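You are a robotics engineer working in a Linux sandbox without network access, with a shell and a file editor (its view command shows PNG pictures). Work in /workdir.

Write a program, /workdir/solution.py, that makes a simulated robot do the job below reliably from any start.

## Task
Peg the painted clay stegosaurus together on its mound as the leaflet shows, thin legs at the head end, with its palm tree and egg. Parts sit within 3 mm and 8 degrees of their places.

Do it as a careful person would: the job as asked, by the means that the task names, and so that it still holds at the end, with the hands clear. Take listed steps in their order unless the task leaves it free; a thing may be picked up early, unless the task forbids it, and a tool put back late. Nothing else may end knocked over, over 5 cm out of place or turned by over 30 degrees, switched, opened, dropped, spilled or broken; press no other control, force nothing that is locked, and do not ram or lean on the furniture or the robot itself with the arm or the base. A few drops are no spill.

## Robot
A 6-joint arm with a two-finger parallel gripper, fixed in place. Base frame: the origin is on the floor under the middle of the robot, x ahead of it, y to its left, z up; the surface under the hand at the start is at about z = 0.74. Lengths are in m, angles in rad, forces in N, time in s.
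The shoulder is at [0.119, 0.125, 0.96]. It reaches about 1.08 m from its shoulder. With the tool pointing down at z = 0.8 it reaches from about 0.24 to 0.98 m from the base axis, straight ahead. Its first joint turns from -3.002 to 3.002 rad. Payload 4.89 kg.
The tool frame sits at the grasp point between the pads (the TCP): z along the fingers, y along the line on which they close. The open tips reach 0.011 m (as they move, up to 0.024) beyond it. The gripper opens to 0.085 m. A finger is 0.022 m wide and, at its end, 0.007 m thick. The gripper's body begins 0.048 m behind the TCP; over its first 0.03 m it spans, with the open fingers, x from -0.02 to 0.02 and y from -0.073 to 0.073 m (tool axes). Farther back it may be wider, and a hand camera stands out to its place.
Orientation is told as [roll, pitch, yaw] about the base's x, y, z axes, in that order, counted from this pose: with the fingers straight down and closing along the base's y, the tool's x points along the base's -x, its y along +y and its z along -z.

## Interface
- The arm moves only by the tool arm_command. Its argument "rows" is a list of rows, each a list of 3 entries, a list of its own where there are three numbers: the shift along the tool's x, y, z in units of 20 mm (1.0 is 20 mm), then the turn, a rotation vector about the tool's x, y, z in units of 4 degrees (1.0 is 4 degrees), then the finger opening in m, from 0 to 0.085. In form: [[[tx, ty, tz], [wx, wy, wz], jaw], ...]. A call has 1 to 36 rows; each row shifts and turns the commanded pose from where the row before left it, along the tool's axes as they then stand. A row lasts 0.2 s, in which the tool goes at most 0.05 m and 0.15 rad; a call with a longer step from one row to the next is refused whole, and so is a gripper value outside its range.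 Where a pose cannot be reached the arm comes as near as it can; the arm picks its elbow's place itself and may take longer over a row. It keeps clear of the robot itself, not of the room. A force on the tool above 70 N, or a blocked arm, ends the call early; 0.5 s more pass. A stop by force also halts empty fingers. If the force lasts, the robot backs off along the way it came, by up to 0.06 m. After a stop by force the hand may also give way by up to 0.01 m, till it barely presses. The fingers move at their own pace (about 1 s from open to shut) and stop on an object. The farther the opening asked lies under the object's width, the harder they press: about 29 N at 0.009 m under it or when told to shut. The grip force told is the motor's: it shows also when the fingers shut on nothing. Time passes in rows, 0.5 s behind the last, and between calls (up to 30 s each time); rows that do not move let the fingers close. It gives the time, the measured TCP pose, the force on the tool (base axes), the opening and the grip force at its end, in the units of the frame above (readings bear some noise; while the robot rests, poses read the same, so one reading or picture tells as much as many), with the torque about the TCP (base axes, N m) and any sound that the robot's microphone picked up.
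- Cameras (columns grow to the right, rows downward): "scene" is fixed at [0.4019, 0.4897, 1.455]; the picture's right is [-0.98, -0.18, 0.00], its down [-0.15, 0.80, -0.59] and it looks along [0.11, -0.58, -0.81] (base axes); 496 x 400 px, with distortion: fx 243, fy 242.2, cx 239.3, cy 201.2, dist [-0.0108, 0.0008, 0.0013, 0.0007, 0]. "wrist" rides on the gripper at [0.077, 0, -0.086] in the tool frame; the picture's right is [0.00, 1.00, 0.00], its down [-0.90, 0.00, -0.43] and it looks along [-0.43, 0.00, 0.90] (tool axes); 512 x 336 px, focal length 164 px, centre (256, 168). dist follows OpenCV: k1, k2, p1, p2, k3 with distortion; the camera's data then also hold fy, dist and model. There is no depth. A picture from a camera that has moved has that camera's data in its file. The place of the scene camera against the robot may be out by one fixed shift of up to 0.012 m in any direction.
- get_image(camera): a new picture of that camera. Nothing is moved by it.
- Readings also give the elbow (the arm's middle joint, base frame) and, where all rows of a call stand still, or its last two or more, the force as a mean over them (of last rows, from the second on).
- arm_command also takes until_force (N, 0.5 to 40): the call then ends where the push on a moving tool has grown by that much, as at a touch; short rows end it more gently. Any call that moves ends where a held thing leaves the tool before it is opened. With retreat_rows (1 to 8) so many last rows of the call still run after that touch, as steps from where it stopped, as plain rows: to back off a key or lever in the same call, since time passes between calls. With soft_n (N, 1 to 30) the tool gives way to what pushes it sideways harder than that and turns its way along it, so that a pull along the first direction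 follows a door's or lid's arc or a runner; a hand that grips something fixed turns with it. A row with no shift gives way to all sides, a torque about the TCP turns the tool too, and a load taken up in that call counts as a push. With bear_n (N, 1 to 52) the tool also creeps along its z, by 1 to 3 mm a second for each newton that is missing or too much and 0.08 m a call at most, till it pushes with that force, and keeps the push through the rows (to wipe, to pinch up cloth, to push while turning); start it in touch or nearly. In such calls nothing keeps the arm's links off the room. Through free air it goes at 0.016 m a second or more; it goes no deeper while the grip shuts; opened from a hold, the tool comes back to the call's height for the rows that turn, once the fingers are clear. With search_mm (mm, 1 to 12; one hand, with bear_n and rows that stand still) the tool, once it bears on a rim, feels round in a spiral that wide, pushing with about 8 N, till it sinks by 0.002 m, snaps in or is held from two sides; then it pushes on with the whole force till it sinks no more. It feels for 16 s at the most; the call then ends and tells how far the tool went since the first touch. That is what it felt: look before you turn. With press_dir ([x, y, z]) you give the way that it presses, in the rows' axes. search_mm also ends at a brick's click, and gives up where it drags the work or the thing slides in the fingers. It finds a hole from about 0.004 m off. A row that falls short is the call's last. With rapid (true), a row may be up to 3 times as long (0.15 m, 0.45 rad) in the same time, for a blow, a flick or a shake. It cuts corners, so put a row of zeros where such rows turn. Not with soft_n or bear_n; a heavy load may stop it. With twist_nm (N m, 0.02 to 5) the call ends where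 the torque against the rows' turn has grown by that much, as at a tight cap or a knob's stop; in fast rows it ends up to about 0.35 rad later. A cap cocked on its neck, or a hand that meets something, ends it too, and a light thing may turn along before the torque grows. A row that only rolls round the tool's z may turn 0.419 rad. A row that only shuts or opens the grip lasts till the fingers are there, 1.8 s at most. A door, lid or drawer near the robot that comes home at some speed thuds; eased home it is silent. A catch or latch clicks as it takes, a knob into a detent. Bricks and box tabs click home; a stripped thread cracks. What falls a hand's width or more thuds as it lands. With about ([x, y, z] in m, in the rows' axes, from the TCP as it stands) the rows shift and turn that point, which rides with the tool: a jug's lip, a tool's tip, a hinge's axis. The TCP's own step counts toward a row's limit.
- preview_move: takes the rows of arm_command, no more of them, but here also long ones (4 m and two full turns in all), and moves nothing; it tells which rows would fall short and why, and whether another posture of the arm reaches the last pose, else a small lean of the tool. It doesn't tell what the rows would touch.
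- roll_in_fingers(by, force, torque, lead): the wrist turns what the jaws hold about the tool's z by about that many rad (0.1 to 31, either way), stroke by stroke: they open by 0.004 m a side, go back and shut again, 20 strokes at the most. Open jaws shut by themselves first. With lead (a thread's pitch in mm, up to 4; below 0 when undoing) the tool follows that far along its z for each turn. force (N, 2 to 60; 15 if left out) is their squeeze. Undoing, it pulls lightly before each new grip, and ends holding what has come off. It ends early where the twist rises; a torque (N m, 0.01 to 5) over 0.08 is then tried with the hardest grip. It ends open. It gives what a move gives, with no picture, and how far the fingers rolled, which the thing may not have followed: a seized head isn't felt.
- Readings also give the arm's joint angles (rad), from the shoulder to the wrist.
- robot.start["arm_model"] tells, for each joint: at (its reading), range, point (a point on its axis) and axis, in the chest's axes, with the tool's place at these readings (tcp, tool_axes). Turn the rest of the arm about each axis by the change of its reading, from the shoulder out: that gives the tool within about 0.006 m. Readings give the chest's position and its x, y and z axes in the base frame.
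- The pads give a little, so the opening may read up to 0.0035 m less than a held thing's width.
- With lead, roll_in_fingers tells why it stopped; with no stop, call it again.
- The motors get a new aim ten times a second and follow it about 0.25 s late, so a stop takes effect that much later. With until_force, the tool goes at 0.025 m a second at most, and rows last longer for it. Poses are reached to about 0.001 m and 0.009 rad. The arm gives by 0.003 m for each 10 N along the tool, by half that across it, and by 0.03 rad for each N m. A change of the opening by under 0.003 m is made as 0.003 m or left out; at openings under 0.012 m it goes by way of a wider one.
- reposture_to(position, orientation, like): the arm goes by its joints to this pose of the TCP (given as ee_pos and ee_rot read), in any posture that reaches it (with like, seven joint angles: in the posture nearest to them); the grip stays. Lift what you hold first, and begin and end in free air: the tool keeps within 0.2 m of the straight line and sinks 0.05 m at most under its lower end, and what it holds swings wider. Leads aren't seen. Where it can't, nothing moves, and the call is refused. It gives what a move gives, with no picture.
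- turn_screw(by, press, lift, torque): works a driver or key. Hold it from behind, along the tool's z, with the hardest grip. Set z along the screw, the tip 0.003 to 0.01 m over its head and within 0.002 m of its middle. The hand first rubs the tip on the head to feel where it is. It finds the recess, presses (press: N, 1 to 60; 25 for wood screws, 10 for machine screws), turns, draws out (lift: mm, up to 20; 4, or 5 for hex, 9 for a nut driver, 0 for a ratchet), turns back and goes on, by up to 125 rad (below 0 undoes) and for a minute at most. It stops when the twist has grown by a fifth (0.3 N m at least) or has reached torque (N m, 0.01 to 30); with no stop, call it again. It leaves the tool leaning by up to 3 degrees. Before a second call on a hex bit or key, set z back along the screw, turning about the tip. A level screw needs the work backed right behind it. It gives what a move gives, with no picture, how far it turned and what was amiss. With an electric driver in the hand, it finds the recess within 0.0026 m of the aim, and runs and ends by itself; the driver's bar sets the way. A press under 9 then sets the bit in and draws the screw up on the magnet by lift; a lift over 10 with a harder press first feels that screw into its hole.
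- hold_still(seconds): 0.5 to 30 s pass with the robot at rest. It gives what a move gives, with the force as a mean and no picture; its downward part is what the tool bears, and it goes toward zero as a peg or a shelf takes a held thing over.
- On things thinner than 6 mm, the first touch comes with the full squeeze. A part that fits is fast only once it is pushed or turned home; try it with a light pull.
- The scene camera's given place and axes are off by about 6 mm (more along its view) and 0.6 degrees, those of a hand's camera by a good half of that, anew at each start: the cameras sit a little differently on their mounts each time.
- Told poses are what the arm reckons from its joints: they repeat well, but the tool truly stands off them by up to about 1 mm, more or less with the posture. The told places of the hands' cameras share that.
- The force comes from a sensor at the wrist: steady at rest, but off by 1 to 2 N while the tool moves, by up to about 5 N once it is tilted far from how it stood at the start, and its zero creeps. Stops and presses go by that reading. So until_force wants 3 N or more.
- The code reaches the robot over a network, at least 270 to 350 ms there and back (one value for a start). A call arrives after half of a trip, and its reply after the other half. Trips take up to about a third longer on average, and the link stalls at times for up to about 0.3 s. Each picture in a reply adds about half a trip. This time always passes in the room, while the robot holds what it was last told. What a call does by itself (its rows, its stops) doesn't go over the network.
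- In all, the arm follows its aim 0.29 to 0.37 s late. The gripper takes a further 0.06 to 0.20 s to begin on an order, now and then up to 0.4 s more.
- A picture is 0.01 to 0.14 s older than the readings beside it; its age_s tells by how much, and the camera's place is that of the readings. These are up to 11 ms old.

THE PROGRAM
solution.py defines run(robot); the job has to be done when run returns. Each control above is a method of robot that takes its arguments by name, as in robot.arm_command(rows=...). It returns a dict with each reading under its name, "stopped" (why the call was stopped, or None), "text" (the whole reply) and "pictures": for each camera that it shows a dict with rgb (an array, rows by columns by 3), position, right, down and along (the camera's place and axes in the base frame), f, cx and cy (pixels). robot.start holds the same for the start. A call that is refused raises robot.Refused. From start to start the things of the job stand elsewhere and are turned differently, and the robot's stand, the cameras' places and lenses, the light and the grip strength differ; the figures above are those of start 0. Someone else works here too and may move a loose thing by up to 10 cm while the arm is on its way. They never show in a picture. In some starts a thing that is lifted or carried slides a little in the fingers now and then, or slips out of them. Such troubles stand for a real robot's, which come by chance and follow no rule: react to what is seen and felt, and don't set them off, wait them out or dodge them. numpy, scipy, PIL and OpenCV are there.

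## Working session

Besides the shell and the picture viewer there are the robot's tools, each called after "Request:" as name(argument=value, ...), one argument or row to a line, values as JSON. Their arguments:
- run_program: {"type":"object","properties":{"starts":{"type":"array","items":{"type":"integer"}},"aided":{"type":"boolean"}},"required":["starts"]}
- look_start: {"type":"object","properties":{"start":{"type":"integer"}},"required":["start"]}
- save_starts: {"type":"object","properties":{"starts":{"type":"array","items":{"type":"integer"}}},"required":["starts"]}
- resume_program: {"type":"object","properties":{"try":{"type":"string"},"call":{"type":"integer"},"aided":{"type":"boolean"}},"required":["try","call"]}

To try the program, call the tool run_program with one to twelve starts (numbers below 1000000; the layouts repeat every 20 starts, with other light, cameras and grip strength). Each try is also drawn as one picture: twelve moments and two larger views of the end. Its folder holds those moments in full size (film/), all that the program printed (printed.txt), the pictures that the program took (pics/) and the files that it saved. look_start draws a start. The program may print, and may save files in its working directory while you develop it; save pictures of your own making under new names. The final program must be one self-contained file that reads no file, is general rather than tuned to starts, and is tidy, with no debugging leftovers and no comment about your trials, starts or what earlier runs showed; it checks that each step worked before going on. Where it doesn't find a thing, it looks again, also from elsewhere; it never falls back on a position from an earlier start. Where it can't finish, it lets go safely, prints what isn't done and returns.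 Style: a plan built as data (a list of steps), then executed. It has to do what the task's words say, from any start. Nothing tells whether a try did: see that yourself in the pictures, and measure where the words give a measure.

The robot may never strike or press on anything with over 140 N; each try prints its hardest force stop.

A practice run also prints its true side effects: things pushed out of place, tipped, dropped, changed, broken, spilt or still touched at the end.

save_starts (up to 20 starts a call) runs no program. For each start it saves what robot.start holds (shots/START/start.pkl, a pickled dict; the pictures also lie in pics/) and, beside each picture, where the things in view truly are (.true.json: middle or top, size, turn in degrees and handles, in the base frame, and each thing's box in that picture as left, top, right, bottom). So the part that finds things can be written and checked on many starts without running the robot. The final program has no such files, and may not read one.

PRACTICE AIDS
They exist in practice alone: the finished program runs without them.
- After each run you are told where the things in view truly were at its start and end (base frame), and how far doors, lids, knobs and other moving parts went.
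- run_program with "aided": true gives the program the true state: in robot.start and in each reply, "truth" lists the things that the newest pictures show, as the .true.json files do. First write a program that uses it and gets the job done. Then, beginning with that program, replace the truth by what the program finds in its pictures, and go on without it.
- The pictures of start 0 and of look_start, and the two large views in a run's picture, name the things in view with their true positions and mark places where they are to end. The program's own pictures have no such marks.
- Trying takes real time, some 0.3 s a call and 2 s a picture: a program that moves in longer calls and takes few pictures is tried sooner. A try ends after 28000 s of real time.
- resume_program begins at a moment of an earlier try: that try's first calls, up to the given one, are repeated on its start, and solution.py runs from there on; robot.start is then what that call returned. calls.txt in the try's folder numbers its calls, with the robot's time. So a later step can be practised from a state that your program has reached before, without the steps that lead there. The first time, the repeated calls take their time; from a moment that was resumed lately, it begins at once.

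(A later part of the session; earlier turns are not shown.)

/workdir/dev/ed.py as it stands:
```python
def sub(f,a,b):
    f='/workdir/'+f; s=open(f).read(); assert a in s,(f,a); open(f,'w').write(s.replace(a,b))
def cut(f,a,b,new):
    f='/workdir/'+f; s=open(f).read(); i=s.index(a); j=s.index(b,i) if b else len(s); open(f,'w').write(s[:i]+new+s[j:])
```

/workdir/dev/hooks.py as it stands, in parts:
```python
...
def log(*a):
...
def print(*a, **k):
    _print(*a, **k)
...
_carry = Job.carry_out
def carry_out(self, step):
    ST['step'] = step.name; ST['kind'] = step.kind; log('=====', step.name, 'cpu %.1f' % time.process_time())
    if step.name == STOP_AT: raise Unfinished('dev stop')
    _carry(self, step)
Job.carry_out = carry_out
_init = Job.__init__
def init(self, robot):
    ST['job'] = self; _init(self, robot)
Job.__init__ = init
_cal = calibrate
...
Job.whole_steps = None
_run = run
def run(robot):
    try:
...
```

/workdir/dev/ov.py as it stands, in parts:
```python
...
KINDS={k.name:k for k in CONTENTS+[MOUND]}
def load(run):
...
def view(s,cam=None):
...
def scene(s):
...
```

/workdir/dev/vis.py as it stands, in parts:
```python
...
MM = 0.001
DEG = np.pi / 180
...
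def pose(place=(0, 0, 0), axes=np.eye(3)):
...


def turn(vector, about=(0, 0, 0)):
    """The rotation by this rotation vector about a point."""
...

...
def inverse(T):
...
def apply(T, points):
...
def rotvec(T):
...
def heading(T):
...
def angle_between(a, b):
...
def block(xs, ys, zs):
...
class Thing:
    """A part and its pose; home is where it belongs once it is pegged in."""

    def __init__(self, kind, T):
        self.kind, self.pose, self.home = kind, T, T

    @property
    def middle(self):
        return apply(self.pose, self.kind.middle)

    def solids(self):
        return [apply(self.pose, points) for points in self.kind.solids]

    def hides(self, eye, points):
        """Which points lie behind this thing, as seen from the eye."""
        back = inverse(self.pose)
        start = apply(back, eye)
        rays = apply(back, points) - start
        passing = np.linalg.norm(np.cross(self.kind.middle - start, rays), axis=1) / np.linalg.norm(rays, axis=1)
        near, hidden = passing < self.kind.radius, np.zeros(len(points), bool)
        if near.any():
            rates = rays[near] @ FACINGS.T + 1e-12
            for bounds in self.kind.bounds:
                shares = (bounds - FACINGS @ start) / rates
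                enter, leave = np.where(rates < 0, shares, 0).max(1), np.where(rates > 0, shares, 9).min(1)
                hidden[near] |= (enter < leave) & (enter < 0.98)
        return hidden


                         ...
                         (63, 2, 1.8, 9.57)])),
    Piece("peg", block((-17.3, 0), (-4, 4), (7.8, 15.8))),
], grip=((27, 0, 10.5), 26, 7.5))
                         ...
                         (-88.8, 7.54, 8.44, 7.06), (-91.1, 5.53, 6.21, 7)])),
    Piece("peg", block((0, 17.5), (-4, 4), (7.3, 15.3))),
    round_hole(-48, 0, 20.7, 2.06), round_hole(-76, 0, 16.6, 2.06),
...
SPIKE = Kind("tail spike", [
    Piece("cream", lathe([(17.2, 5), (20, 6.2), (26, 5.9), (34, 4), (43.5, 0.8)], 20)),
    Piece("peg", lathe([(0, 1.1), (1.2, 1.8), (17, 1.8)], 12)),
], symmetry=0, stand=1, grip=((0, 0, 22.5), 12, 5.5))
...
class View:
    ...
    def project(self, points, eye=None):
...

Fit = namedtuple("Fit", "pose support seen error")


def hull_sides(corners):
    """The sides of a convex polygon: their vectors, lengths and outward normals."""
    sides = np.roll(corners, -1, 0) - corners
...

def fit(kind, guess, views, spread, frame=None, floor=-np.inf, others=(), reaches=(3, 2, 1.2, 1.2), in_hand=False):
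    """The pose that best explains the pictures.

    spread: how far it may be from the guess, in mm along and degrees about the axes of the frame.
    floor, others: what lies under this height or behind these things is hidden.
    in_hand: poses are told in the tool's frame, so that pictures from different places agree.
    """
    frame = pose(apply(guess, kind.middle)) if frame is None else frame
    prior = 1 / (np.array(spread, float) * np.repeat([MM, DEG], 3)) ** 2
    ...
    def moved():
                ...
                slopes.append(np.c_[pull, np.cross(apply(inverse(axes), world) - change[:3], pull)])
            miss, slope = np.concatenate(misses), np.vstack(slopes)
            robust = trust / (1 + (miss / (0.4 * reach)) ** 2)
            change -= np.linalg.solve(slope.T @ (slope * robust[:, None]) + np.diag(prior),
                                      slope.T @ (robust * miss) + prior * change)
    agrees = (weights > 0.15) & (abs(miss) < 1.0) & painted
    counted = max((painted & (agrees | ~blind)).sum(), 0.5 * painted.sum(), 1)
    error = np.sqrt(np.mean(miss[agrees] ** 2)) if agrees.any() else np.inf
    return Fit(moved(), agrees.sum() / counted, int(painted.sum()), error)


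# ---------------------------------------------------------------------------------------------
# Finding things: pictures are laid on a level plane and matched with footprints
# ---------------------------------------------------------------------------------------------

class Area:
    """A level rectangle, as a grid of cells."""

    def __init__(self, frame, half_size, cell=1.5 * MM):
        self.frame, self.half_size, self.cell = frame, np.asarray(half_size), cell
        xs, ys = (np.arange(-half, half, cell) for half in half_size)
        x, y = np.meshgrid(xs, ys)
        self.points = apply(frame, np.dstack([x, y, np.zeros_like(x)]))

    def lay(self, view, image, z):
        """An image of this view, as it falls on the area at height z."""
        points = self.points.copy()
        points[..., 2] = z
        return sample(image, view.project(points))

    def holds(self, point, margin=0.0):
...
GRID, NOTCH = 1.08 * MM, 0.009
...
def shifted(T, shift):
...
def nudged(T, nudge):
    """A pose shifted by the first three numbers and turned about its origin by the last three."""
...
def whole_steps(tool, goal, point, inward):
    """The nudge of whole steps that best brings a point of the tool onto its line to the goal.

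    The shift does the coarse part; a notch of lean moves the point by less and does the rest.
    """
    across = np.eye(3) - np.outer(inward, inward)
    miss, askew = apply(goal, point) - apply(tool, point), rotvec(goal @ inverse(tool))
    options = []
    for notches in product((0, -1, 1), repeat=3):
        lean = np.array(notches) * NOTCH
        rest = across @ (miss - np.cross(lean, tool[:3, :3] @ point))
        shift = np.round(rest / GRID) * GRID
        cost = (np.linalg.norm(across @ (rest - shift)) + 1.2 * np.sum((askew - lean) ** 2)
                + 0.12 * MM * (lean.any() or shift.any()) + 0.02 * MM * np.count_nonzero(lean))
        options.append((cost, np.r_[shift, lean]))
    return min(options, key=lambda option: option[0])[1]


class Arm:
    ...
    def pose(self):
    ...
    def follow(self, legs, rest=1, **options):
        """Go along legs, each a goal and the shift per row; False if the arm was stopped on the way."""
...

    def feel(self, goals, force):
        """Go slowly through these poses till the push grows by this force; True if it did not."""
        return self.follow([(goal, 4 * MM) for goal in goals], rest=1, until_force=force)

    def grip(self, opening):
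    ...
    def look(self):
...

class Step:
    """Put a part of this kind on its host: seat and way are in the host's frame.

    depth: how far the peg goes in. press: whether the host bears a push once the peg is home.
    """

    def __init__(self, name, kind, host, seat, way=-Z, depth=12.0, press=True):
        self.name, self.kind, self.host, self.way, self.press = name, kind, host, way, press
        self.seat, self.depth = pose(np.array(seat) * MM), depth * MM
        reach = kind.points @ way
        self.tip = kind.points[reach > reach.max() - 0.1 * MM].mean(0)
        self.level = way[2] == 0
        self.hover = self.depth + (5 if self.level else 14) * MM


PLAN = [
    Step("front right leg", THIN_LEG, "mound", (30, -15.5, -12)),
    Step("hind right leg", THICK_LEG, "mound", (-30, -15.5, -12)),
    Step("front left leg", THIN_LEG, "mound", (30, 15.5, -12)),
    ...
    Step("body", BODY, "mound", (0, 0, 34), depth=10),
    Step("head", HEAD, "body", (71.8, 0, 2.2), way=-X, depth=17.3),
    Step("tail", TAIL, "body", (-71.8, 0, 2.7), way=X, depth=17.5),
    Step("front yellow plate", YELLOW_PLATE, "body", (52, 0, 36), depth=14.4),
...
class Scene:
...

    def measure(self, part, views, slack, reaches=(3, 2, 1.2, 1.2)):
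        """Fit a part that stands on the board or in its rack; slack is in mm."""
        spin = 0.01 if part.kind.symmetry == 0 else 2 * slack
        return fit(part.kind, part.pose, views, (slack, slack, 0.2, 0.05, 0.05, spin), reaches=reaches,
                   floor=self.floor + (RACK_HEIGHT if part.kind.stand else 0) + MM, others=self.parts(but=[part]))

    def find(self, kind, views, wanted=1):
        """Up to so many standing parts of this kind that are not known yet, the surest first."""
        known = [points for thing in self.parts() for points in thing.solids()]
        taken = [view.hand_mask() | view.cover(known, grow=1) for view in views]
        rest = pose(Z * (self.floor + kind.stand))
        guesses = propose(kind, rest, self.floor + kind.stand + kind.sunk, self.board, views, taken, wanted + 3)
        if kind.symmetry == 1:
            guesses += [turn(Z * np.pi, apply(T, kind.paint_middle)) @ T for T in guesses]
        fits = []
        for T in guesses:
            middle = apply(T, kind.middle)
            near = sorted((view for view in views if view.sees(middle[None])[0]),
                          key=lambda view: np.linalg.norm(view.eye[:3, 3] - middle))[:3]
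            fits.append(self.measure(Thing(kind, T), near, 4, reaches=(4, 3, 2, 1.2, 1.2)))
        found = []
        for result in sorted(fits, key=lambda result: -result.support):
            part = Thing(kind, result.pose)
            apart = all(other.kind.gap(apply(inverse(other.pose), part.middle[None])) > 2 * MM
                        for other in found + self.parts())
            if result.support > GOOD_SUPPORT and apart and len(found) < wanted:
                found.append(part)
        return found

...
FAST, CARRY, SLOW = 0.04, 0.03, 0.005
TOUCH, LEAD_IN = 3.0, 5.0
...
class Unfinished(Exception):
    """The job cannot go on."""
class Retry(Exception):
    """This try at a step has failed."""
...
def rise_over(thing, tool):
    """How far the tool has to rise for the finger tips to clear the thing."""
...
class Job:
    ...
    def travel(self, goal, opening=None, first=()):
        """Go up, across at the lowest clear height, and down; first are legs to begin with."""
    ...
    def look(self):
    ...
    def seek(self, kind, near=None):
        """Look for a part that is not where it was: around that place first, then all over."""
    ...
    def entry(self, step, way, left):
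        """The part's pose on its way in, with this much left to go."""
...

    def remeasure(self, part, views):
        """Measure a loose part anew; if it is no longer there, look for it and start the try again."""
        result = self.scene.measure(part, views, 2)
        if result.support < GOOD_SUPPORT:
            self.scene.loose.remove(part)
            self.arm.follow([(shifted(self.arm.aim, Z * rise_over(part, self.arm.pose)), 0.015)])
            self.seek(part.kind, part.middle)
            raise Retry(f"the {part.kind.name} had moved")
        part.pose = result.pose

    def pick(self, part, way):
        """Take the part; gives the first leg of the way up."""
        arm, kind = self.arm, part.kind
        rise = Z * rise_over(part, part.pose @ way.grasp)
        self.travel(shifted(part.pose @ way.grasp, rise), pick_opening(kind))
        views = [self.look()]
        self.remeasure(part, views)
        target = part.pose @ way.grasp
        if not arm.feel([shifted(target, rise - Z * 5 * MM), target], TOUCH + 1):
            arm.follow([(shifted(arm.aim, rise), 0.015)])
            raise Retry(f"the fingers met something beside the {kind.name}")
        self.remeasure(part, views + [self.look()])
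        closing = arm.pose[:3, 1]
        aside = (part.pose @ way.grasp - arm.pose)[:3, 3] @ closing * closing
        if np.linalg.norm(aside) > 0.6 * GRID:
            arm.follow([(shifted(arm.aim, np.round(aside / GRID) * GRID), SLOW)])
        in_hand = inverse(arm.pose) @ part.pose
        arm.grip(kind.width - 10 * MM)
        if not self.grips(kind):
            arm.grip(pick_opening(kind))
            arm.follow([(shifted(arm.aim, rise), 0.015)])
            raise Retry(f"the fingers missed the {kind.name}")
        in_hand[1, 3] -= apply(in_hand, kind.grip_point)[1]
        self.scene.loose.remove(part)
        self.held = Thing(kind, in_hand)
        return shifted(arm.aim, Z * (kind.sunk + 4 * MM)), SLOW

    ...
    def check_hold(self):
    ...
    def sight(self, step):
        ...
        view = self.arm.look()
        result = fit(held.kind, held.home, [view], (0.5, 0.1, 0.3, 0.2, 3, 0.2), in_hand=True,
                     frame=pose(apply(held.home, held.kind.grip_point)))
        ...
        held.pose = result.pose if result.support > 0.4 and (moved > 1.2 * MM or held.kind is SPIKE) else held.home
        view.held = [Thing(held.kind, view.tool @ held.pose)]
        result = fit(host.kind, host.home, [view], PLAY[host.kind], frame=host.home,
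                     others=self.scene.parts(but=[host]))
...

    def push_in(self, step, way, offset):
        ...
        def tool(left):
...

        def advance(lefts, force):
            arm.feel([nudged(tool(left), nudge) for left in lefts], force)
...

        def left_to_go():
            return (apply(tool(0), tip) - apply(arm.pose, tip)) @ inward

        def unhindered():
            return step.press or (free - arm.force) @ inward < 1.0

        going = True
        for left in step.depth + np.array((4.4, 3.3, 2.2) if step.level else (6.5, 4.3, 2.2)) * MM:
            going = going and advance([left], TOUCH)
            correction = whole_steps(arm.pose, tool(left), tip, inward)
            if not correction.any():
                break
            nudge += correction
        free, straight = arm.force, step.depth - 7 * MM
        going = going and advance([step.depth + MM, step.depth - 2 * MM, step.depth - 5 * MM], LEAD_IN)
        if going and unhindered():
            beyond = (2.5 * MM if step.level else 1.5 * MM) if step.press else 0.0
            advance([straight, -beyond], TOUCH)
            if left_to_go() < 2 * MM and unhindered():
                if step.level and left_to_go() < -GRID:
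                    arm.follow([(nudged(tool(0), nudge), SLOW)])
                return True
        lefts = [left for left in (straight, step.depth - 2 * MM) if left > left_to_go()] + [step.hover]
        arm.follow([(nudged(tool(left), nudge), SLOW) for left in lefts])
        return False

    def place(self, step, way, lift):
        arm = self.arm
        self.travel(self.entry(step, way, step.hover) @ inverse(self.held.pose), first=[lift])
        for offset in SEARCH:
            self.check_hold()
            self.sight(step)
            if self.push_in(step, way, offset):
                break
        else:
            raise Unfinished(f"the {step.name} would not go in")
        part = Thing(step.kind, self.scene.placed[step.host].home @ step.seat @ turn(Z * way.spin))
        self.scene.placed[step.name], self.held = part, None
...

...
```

View /workdir/v/a.png

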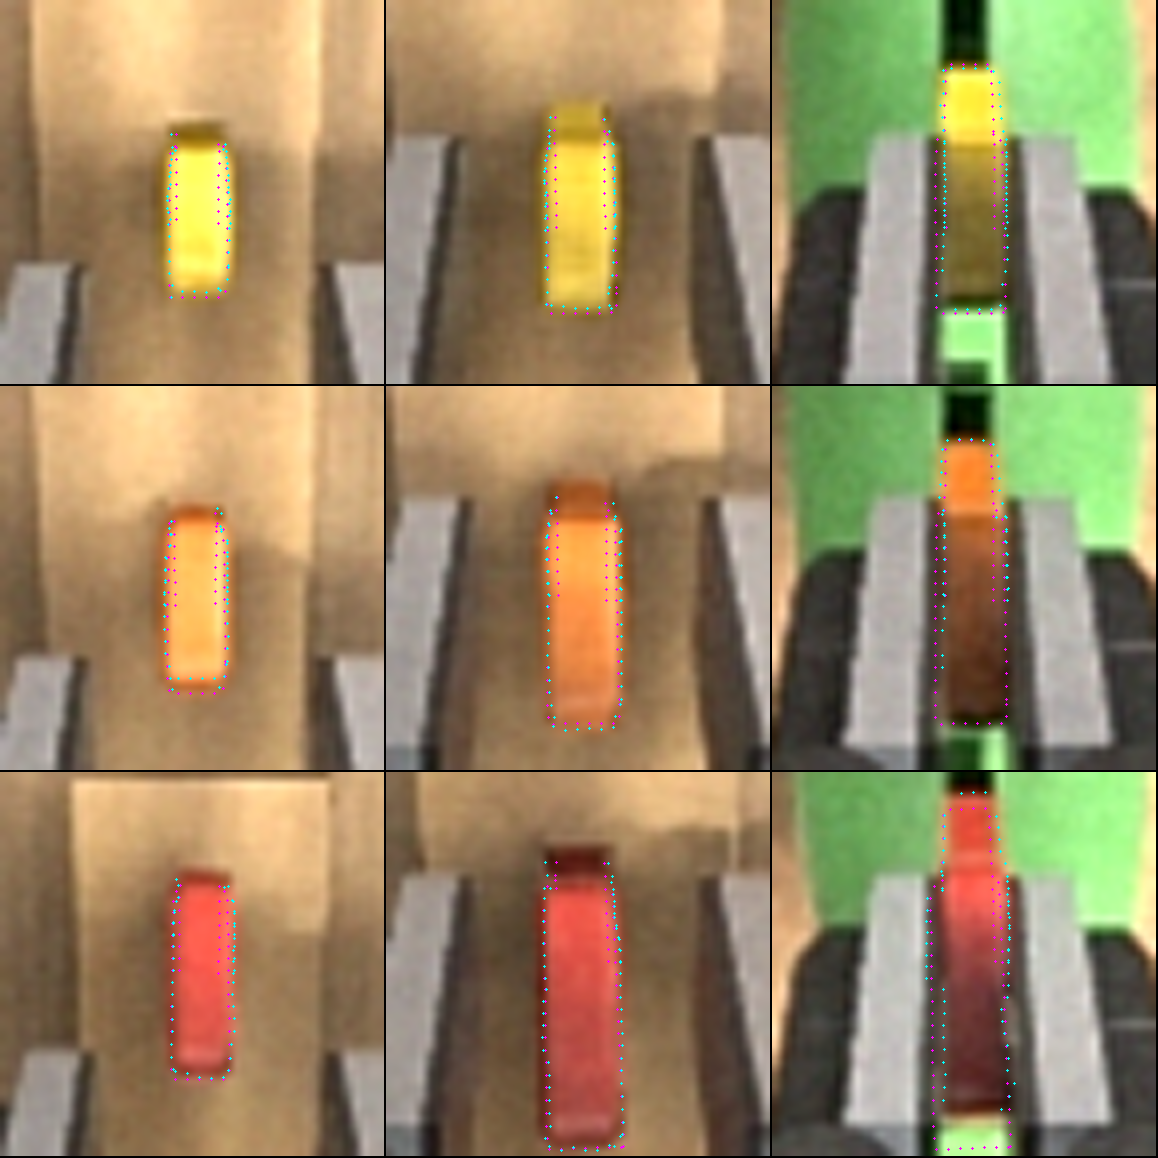

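```bash
cd /workdir/dev; cat > e1.py <<'P'
from ed import *
# things remember the pictures that they were found in
sub('src/b_kit.py','''    """A part and its pose; home is where it belongs once it is pegged in."""

    def __init__(self, kind, T):
        self.kind, self.pose, self.home = kind, T, T
''','''    """A part and its pose; home is where it belongs, views are the pictures that it was found in."""

    def __init__(self, kind, T, views=()):
        self.kind, self.pose, self.home, self.views = kind, T, T, list(views)
''')
sub('src/b_kit.py','block((-17.3, 0), (-4, 4), (7.8, 15.8))','block((-17.3, 0), (-4, 4), (7, 15))')
sub('src/b_kit.py','block((0, 17.5), (-4, 4), (7.3, 15.3))','block((0, 17.5), (-4, 4), (7, 15))')
sub('src/g_scene.py','''            fits.append(self.measure(Thing(kind, T), near, 4, reaches=(4, 3, 2, 1.2, 1.2)))
        found = []
        for result in sorted(fits, key=lambda result: -result.support):
            part = Thing(kind, result.pose)
''','''            fits.append((self.measure(Thing(kind, T), near, 4, reaches=WIDE_REACHES), near))
        found = []
        for result, near in sorted(fits, key=lambda item: -item[0].support):
            part = Thing(kind, result.pose, near)
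''')
sub('src/g_scene.py','def measure(self, part, views, slack, reaches=(3, 2, 1.2, 1.2)):','def measure(self, part, views, slack, reaches=REACHES):')
sub('src/d_vision.py','others=(), reaches=(3, 2, 1.2, 1.2), in_hand=False):','others=(), reaches=REACHES, in_hand=False):')
sub('src/d_vision.py','''Fit = namedtuple("Fit", "pose support seen error")
''','''Fit = namedtuple("Fit", "pose support seen error")

# How far from the outline an edge is looked for, in pixels, round by round.
REACHES, WIDE_REACHES = (3, 2, 1.2, 1.2), (4, 3, 2, 1.2, 1.2)
''')
sub('src/d_vision.py','''    return Fit(moved(), agrees.sum() / counted, int(painted.sum()), error)
''','''    return Fit(moved(), agrees.sum() / counted, int(painted.sum()), error)


def fit_held(held, view):
    """A held part's pose on the tool: much as it was gripped, unless the picture shows that it has slid."""
    kind = held.kind

    def fitted(guess, spread, reaches):
        return fit(kind, guess, [view], spread, frame=pose(apply(guess, kind.grip_point)), reaches=reaches,
                   in_hand=True)

    def pixels(T):
        return view.project(apply(view.tool @ T, kind.points))

    firm = fitted(held.home, (0.25, 0.4, 0.15, 0.6, 3 if kind is SPIKE else 0.4, 1.5), REACHES[1:])
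    down = view.tool[:3, :3].T @ -Z
    slid = max((fitted(pose(down * slide * MM) @ held.home, (0.6, 0.4, 4, 0.6, 4, 1.5), WIDE_REACHES)
                for slide in (0, 6)), key=lambda result: result.support)
    if slid.support > max(firm.support, 0.4) and abs(pixels(slid.pose) - pixels(firm.pose)).max() > 1.3:
        return slid.pose
    return firm.pose if firm.support > 0.4 else held.home
''')
sub('src/e_arm.py','''    def feel(self, goals, force):
        """Go slowly through these poses till the push grows by this force; True if it did not."""
        return self.follow([(goal, 4 * MM) for goal in goals], rest=1, until_force=force)
''','''    def feel(self, goals, force, pace=4 * MM):
        """Go slowly through these poses till the push grows by this force; True if it did not."""
        return self.follow([(goal, pace) for goal in goals], until_force=force)
''')
sub('src/e_arm.py','''        options.append((cost, np.r_[shift, lean]))
    return min(options, key=lambda option: option[0])[1]
''','''        options.append((cost, np.r_[shift, lean]))
    return min(options, key=lambda option: option[0])[1]
''')
cut('src/f_plan.py','class Step:','PLAN = [','''class Step:
    """Put a part of this kind on its host: seat and way are in the host's frame.

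    depth: how far the peg goes in. press: whether the host bears a push once the peg is home.
    sag: the degrees by which the part hangs down once it is let go.
    """

    def __init__(self, name, kind, host, seat, way=-Z, depth=12.0, press=True, sag=0.0):
        self.name, self.kind, self.host, self.way, self.press = name, kind, host, way, press
        self.seat, self.depth = pose(np.array(seat) * MM), depth * MM
        reach = kind.points @ way
        self.tip = kind.points[reach > reach.max() - 0.1 * MM].mean(0)
        self.level = way[2] == 0
        self.hover = self.depth + (5 if self.level else 14) * MM
        self.sag = turn(np.cross(way, Z) * sag * DEG, self.tip - way * self.depth / 2)


''')
sub('src/f_plan.py','(71.8, 0, 2.2), way=-X, depth=17.3)','(71.8, 0, 3), way=-X, depth=17.3, sag=2)')
sub('src/f_plan.py','(-71.8, 0, 2.7), way=X, depth=17.5)','(-71.8, 0, 3), way=X, depth=17.5, sag=2)')
cut('src/h_job.py','    def remeasure(','    def pick(','''    def remeasure(self, part, view):
        """Measure a loose part anew; if it is no longer there, look for it and start the try again."""
        if self.scene.measure(part, [view], 0.7, REACHES[1:]).support < 0.5:
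            self.scene.loose.remove(part)
            self.arm.follow([(shifted(self.arm.aim, Z * rise_over(part, self.arm.pose)), 0.015)])
            self.seek(part.kind, part.middle)
            raise Retry(f"the {part.kind.name} had moved")
        part.views.append(view)
        part.pose = self.scene.measure(part, part.views, 1, REACHES[1:]).pose

''')
sub('src/h_job.py','''        views = [self.look()]
        self.remeasure(part, views)
''','''        self.remeasure(part, self.look())
''')
sub('src/h_job.py','self.remeasure(part, views + [self.look()])','self.remeasure(part, self.look())')
cut('src/h_job.py','        result = fit(held.kind, held.home','        view.held = [Thing(held.kind, view.tool @ held.pose)]\n        result','''        held.pose = fit_held(held, view)
''')
cut('src/h_job.py','        def advance(lefts, force):','    def place(','''        def left_to_go():
            return (apply(tool(0), tip) - apply(arm.pose, tip)) @ inward

        def advance(lefts, force, pace=4 * MM):
            return arm.feel([nudged(tool(left), nudge) for left in lefts], force, pace)

        def resisted():
            return (free - arm.force) @ inward

        going = True
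        for left in step.depth + np.array((4.4, 3.3, 2.2) if step.level else (6.5, 4.3, 2.2)) * MM:
            going = going and advance([left], TOUCH)
            correction = whole_steps(arm.pose, tool(left), tip, inward)
            nudge += correction
            nudge[:3] += inward * np.round((left_to_go() - left) / GRID) * GRID * going
            if not correction.any():
                break
        free, straight = arm.force, step.depth - 7 * MM
        if going:
            bite = step.depth - 4.5 * MM
            advance([step.depth + MM, step.depth - 2 * MM, bite], LEAD_IN, 3 * MM)
            going = left_to_go() < bite + 2 * MM and resisted() < step.resistance
        if going:
            advance([straight, 2 * MM] if straight > 2 * MM else [], step.force)
            if left_to_go() < 4.5 * MM:
                advance([-step.beyond], step.force, 2 * MM)
        if left_to_go() < min(4.5 * MM, step.depth - 4 * MM) and (step.press or resisted() < step.resistance):
            if resisted() > 1.5 and step.level:
                arm.follow([(nudged(tool(left_to_go() + 2 * MM), nudge), SLOW)])
            return True
        lefts = [left for left in (straight, step.depth - 2 * MM) if left > left_to_go()] + [step.hover]
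        arm.follow([(nudged(tool(left), nudge), SLOW) for left in lefts])
        return False

''')
sub('src/f_plan.py','''        self.hover = self''','''        self.resistance = 2.0 if self.level else 6.0 if press else 1.0
        self.force = 4.5 if self.level else 3.0
        self.beyond = (4.0 if self.level else 1.5 if press else 0.0) * MM
        self.hover = self''')
sub('src/h_job.py','home @ step.seat @ turn(Z * way.spin))','home @ step.seat @ step.sag @ turn(Z * way.spin))')
sub('src/h_job.py','''        self.travel(self.entry(step, way, step.hover) @ inverse(self.held.pose), first=[lift])
''','''        try:
            self.travel(self.entry(step, way, step.hover) @ inverse(self.held.pose), first=[lift])
        except Retry:
            arm.follow([], rest=4)
            self.check_hold()
            raise Unfinished("the arm was stopped")
''')
s=open('/workdir/dev/hooks.py').read()
s=s.replace('''_run = run
''','''def truth_of(thing, T):
    tr = SHOTS[-1]['truth']
    if not tr: return ''
    key = thing.kind.name.split()[-1]; m = apply(T, thing.kind.middle)
    c = [t for t in tr if key in t['name']]
    if not c: return ''
    t = min(c, key=lambda t: np.linalg.norm(np.array(t['centre']) - m))
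    return '%s true-believed %s yaw %s (%.1f) tilt %s (%.1f)' % (key, np.round((np.array(t['centre']) - m) * 1e3, 1), t['yaw'], heading(T) / DEG, t['tilt'], angle_between(T[:3, 2], Z) / DEG)
_sight = Job.sight
def sight(self, step):
    _sight(self, step); h = self.held; host = self.scene.placed[step.host]; tool = self.arm.pose
    log('   SIGHT', truth_of(h, tool @ h.pose), '| as gripped', truth_of(h, tool @ h.home).split('believed')[-1].split('yaw')[0], '|', truth_of(host, host.pose))
Job.sight = sight
_run = run
''')
s=s.replace('''    _carry(self, step)
''','''    try:
        _carry(self, step)
    except Unfinished as e:
        if self.held or step.host == 'mound' and step.depth > .009 or step.level: raise
        print('SKIPPED', step.name, e)
''')
open('/workdir/dev/hooks.py','w').write(s)
P
python e1.py; cd ..; bash dev/build.sh dev; cd dev; cat > t7.py <<'P'
from ov import *
import vis
S=load(sys.argv[1]); _f=vis.fit
def f(kind,guess,*a,**k):
    r=_f(kind,guess,*a,**k); print('      sup %.2f n %d'%r[1:3],np.round((apply(r.pose,kind.grip_point)-apply(H,kind.grip_point))*1e3,1),np.round(rotvec(r.pose@inverse(H))/DEG,1)); return r
vis.fit=f
last=None
for i,s in enumerate(S):
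    if s['held'] and 'sight' in s['who']:
        k=KINDS[s['held'][0]]
        if s['step']!=last:
            H=s['held'][1].copy()
            if 'plate' in k.name:
                p=min(scene(S[16]).loose,key=lambda t:np.linalg.norm(t.middle-S[i-1]['ee'][:3,3])); H=inverse(view(S[i-1]).tool)@p.pose; H[1,3]-=apply(H,k.grip_point)[1]
        elif i>58: continue
        last=s['step']; v=view(s); print(i,s['step']); T=fit_held(Thing(k,H),v)
        m=apply(v.tool@T,k.middle); t=min(s['truth'],key=lambda t:np.linalg.norm(t['centre']-m)); print('   ->',np.round((t['centre']-m)*1e3,1),t['tilt'])
P
python t7.py 009
```

```text
1500 solution.py
14 front right leg
      sup 0.84 n 32 [0.2 0.3 0.1] [ 0.1  0.  -0. ]
      sup 0.81 n 32 [-0.2  0.3  0.7] [0.  0.8 0.1]
      sup 0.87 n 30 [-0.3  0.3  0.9] [-0.   1.1  0.1]
   -> [-0.6  0.4  0.4] 0
18 hind right leg
      sup 0.86 n 50 [0.  0.3 0. ] [-0.1  0.1 -0. ]
      sup 0.92 n 49 [-0.4  0.3  0.7] [-0.2  1.   0.1]
      sup 0.92 n 49 [-0.5  0.3  0.8] [-0.1  1.2  0.1]
   -> [-0.1  0.6 -0.1] 0
22 front left leg
      sup 0.84 n 32 [0.2 0.4 0. ] [ 0.1  0.2 -0. ]
      sup 0.81 n 31 [ 0.3  0.4 -0.2] [ 0.   1.1 -0.2]
      sup 0.81 n 32 [0.1 0.3 0.1] [ 0.   1.4 -0.1]
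   -> [-0.5 -0.3 -0. ] 0
26 hind left leg
      sup 0.75 n 52 [-0.   0.3 -0. ] [0.  0.1 0. ]
      sup 0.71 n 51 [ 0.1  0.3 -0.2] [ 0.   0.  -0.1]
      sup 0.75 n 51 [-0.1  0.3  0.1] [0.  0.3 0. ]
   -> [0.2 0.4 0.8] 0
30 body
      sup 0.96 n 349 [-0.5  0.2 -0.1] [ 0.5  0.4 -0.2]
      sup 0.95 n 349 [-0.5  0.2 -0.5] [ 0.6  0.3 -0.1]
      sup 0.95 n 348 [-0.5  0.2 -0.5] [ 0.6  0.3 -0.1]
   -> [-0.4 -0.1  0.3] 0
38 head
      sup 0.88 n 76 [-0.1  0.7  0.1] [0.1 0.4 0.8]
      sup 0.89 n 76 [-0.8  0.7  1.2] [0.1 0.2 0.7]
      sup 0.91 n 76 [-0.8  0.7  1.3] [0.1 0.2 0.7]
   -> [-0.2  0.2  0.4] 0
39 head
      sup 0.88 n 76 [-0.1  0.7  0.1] [0.  0.4 0.9]
      sup 0.89 n 76 [-0.8  0.7  1.2] [0.1 0.2 0.8]
      sup 0.89 n 76 [-0.9  0.7  1.4] [0.1 0.1 0.8]
   -> [-0.6  0.8 -0.2] 1
40 head
      sup 0.88 n 76 [-0.1  0.6  0.1] [0.1 0.4 0.8]
      sup 0.89 n 76 [-0.8  0.7  1.2] [0.1 0.2 0.8]
      sup 0.89 n 76 [-0.9  0.7  1.3] [0.1 0.1 0.8]
   -> [-0.4  0.6  0.1] 1
44 tail
      sup 0.99 n 132 [-0.5  0.2 -0.1] [-0.1  0.3  1.1]
      sup 0.98 n 130 [-0.8  0.2 -0.1] [-0.1  0.8  1.1]
      sup 0.99 n 130 [-0.9  0.2  0. ] [-0.1  0.6  1.1]
   -> [-0.2 -0.9 -0.2] 1
45 tail
      sup 0.97 n 132 [-0.4  0.2 -0.1] [-0.1  0.3  1.2]
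      sup 0.96 n 130 [-0.8  0.2 -0.2] [-0.1  0.9  1.2]
      sup 0.95 n 131 [-0.9  0.2 -0. ] [-0.1  0.8  1.2]
   -> [-0.4 -1.1 -0.5] 1
49 front yellow plate
      sup 0.85 n 21 [-0.   0.3  0. ] [ 0.3 -0.2  0.1]
      sup 0.81 n 22 [0.2 0.3 0.9] [ 0.3 -2.3  0.2]
      sup 0.78 n 24 [-0.   0.4  1.1] [ 0.1 -2.2  0.2]
   -> [-0.   0.3  0.3] 0
53 front orange plate
      sup 0.67 n 21 [ 0.   0.4 -0. ] [0.1 0.  0.5]
      sup 0.64 n 22 [ 0.2  0.5 -2.2] [0.2 2.3 0.5]
      sup 0.64 n 22 [ 0.   0.5 -0.1] [0.3 0.2 0.6]
   -> [-0.  -0.  -0.3] 1
57 red plate
      sup 0.43 n 23 [0.4 0.5 0.1] [0.  0.3 0.6]
      sup 0.82 n 22 [0.3 0.4 2.9] [-0.1  0.5  0.6]
      sup 0.90 n 20 [0.1 0.3 3.4] [-0.7  0.6 -2. ]
   -> [-0.8  0.  -0.4] 1
58 red plate
      sup 0.39 n 23 [0.4 0.5 0.1] [0.  0.3 0.6]
      sup 0.71 n 21 [0.4 0.3 0.8] [-0.2  3.2  0.5]
      sup 0.76 n 21 [0.2 0.3 3.6] [-0.8  0.3 -1.9]
   -> [-0.  -0.4  0. ] 0
```

Request:
run_program(
  starts=[1,22],
  aided=true,
)

```text
start 1: the program ran to its end; ended at 692 s after 350 calls; force stops 0; side effects: none; picture: runs/010_start1/film.png
truly, at the start (base frame, m): thin green leg middle [0.578, 0.225, 0.782], turned -90.0 degrees; thin green leg middle [0.578, 0.125, 0.782], turned -90.0 degrees; thick green leg middle [0.578, 0.075, 0.782], turned -90.0 degrees; thick green leg middle [0.578, 0.175, 0.782], turned -90.0 degrees; green dinosaur body middle [0.773, 0.365, 0.78], turned -90.0 degrees; green dinosaur head middle [0.588, 0.378, 0.765], turned -90.0 degrees; green dinosaur tail middle [0.678, 0.363, 0.764], turned -90.0 degrees; yellow back plate middle [0.583, -0.065, 0.771], turned -90.0 degrees; orange back plate middle [0.583, -0.185, 0.774], turned -90.0 degrees; red back plate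 middle [0.643, -0.065, 0.778], turned -90.0 degrees; orange back plate middle [0.583, -0.125, 0.774], turned -90.0 degrees; yellow back plate middle [0.643, -0.125, 0.771], turned -90.0 degrees; cream tail spike middle [0.643, -0.185, 0.774], turned -90.0 degrees; cream tail spike middle [0.578, -0.005, 0.774], turned -90.0 degrees; brown palm trunk middle [0.728, -0.065, 0.814], turned -90.0 degrees; green palm crown middle [0.793, -0.13, 0.765], turned -90.0 degrees
truly, at the end (base frame, m): thin green leg middle [0.723, 0.151, 0.788], turned -90.0 degrees; thick green leg middle [0.723, 0.091, 0.788], turned -90.0 degrees; green dinosaur body middle [0.739, 0.121, 0.834], turned -90.0 degrees; green dinosaur head middle [0.739, 0.217, 0.821], turned -90.0 degrees; green dinosaur tail middle [0.738, 0.009, 0.819], turned -90.0 degrees; yellow back plate middle [0.739, 0.173, 0.86], turned -90.0 degrees; orange back plate middle [0.861, -0.028, 0.743], turned -119.0 degrees; red back plate middle [0.739, 0.121, 0.875], turned -91.0 degrees; orange back plate middle [0.739, 0.148, 0.869], turned -91.0 degrees; yellow back plate middle [0.739, 0.07, 0.86], turned -92.0 degrees; cream tail spike middle [0.739, -0.031, 0.83], turned -91.0 degrees; cream tail spike middle [0.738, -0.003, 0.832], turned -91.0 degrees; brown palm trunk middle [0.781, 0.038, 0.82], turned -90.0 degrees; green palm crown middle [0.781, 0.038, 0.885], turned -91.0 degrees; blue clay egg middle [0.702, 0.195, 0.778], turned -90.0 degrees; brown clay mound middle [0.738, 0.12, 0.762], turned -90.0 degrees
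body: the body slipped out; trying again
SKIPPED hind orange plate a orange plate was not found
Not done: hind orange plate

start 22: the program ran to its end; ended at 615 s after 296 calls; force stops 0; side effects: none; picture: runs/010_start22/film.png
truly, at the start (base frame, m): thin green leg middle [0.578, 0.225, 0.782], turned -90.0 degrees; thin green leg middle [0.578, 0.125, 0.782], turned -90.0 degrees; thick green leg middle [0.578, 0.075, 0.782], turned -90.0 degrees; thick green leg middle [0.578, 0.175, 0.782], turned -90.0 degrees; green dinosaur body middle [0.773, 0.365, 0.78], turned -90.0 degrees; green dinosaur head middle [0.588, 0.378, 0.765], turned -90.0 degrees; green dinosaur tail middle [0.678, 0.363, 0.764], turned -90.0 degrees; yellow back plate middle [0.583, -0.065, 0.771], turned -90.0 degrees; orange back plate middle [0.583, -0.185, 0.774], turned -90.0 degrees; red back plate middle [0.643, -0.065, 0.778], turned -90.0 degrees; orange back plate middle [0.583, -0.125, 0.774], turned -90.0 degrees; yellow back plate middle [0.643, -0.125, 0.771], turned -90.0 degrees; cream tail spike middle [0.643, -0.185, 0.774], turned -90.0 degrees; cream tail spike middle [0.578, -0.005, 0.774], turned -90.0 degrees; brown palm trunk middle [0.728, -0.065, 0.814], turned -90.0 degrees; green palm crown middle [0.793, -0.13, 0.765], turned -90.0 degrees
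truly, at the end (base frame, m): thin green leg middle [0.722, 0.151, 0.788], turned -90.0 degrees; thick green leg middle [0.722, 0.091, 0.788], turned -90.0 degrees; green dinosaur body middle [0.738, 0.121, 0.834], turned -90.0 degrees; green dinosaur head middle [0.738, 0.218, 0.821], turned -90.0 degrees; green dinosaur tail middle [0.739, 0.011, 0.819], turned -89.0 degrees; yellow back plate middle [0.738, 0.174, 0.86], turned -90.0 degrees; orange back plate middle [0.738, 0.094, 0.869], turned -90.0 degrees; red back plate middle [0.738, 0.121, 0.875], turned -89.0 degrees; orange back plate middle [0.737, 0.148, 0.869], turned -89.0 degrees; yellow back plate middle [0.738, 0.069, 0.86], turned -89.0 degrees; cream tail spike middle [0.74, -0.029, 0.831], turned -90.0 degrees; cream tail spike middle [0.739, -0.001, 0.832], turned -89.0 degrees; brown palm trunk middle [0.781, 0.038, 0.82], turned -90.0 degrees; green palm crown middle [0.78, 0.039, 0.885], turned -90.0 degrees; blue clay egg middle [0.702, 0.195, 0.778], turned -90.0 degrees; brown clay mound middle [0.738, 0.12, 0.762], turned -90.0 degrees
tail: the tail had moved; trying again
The stegosaurus is complete.
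```

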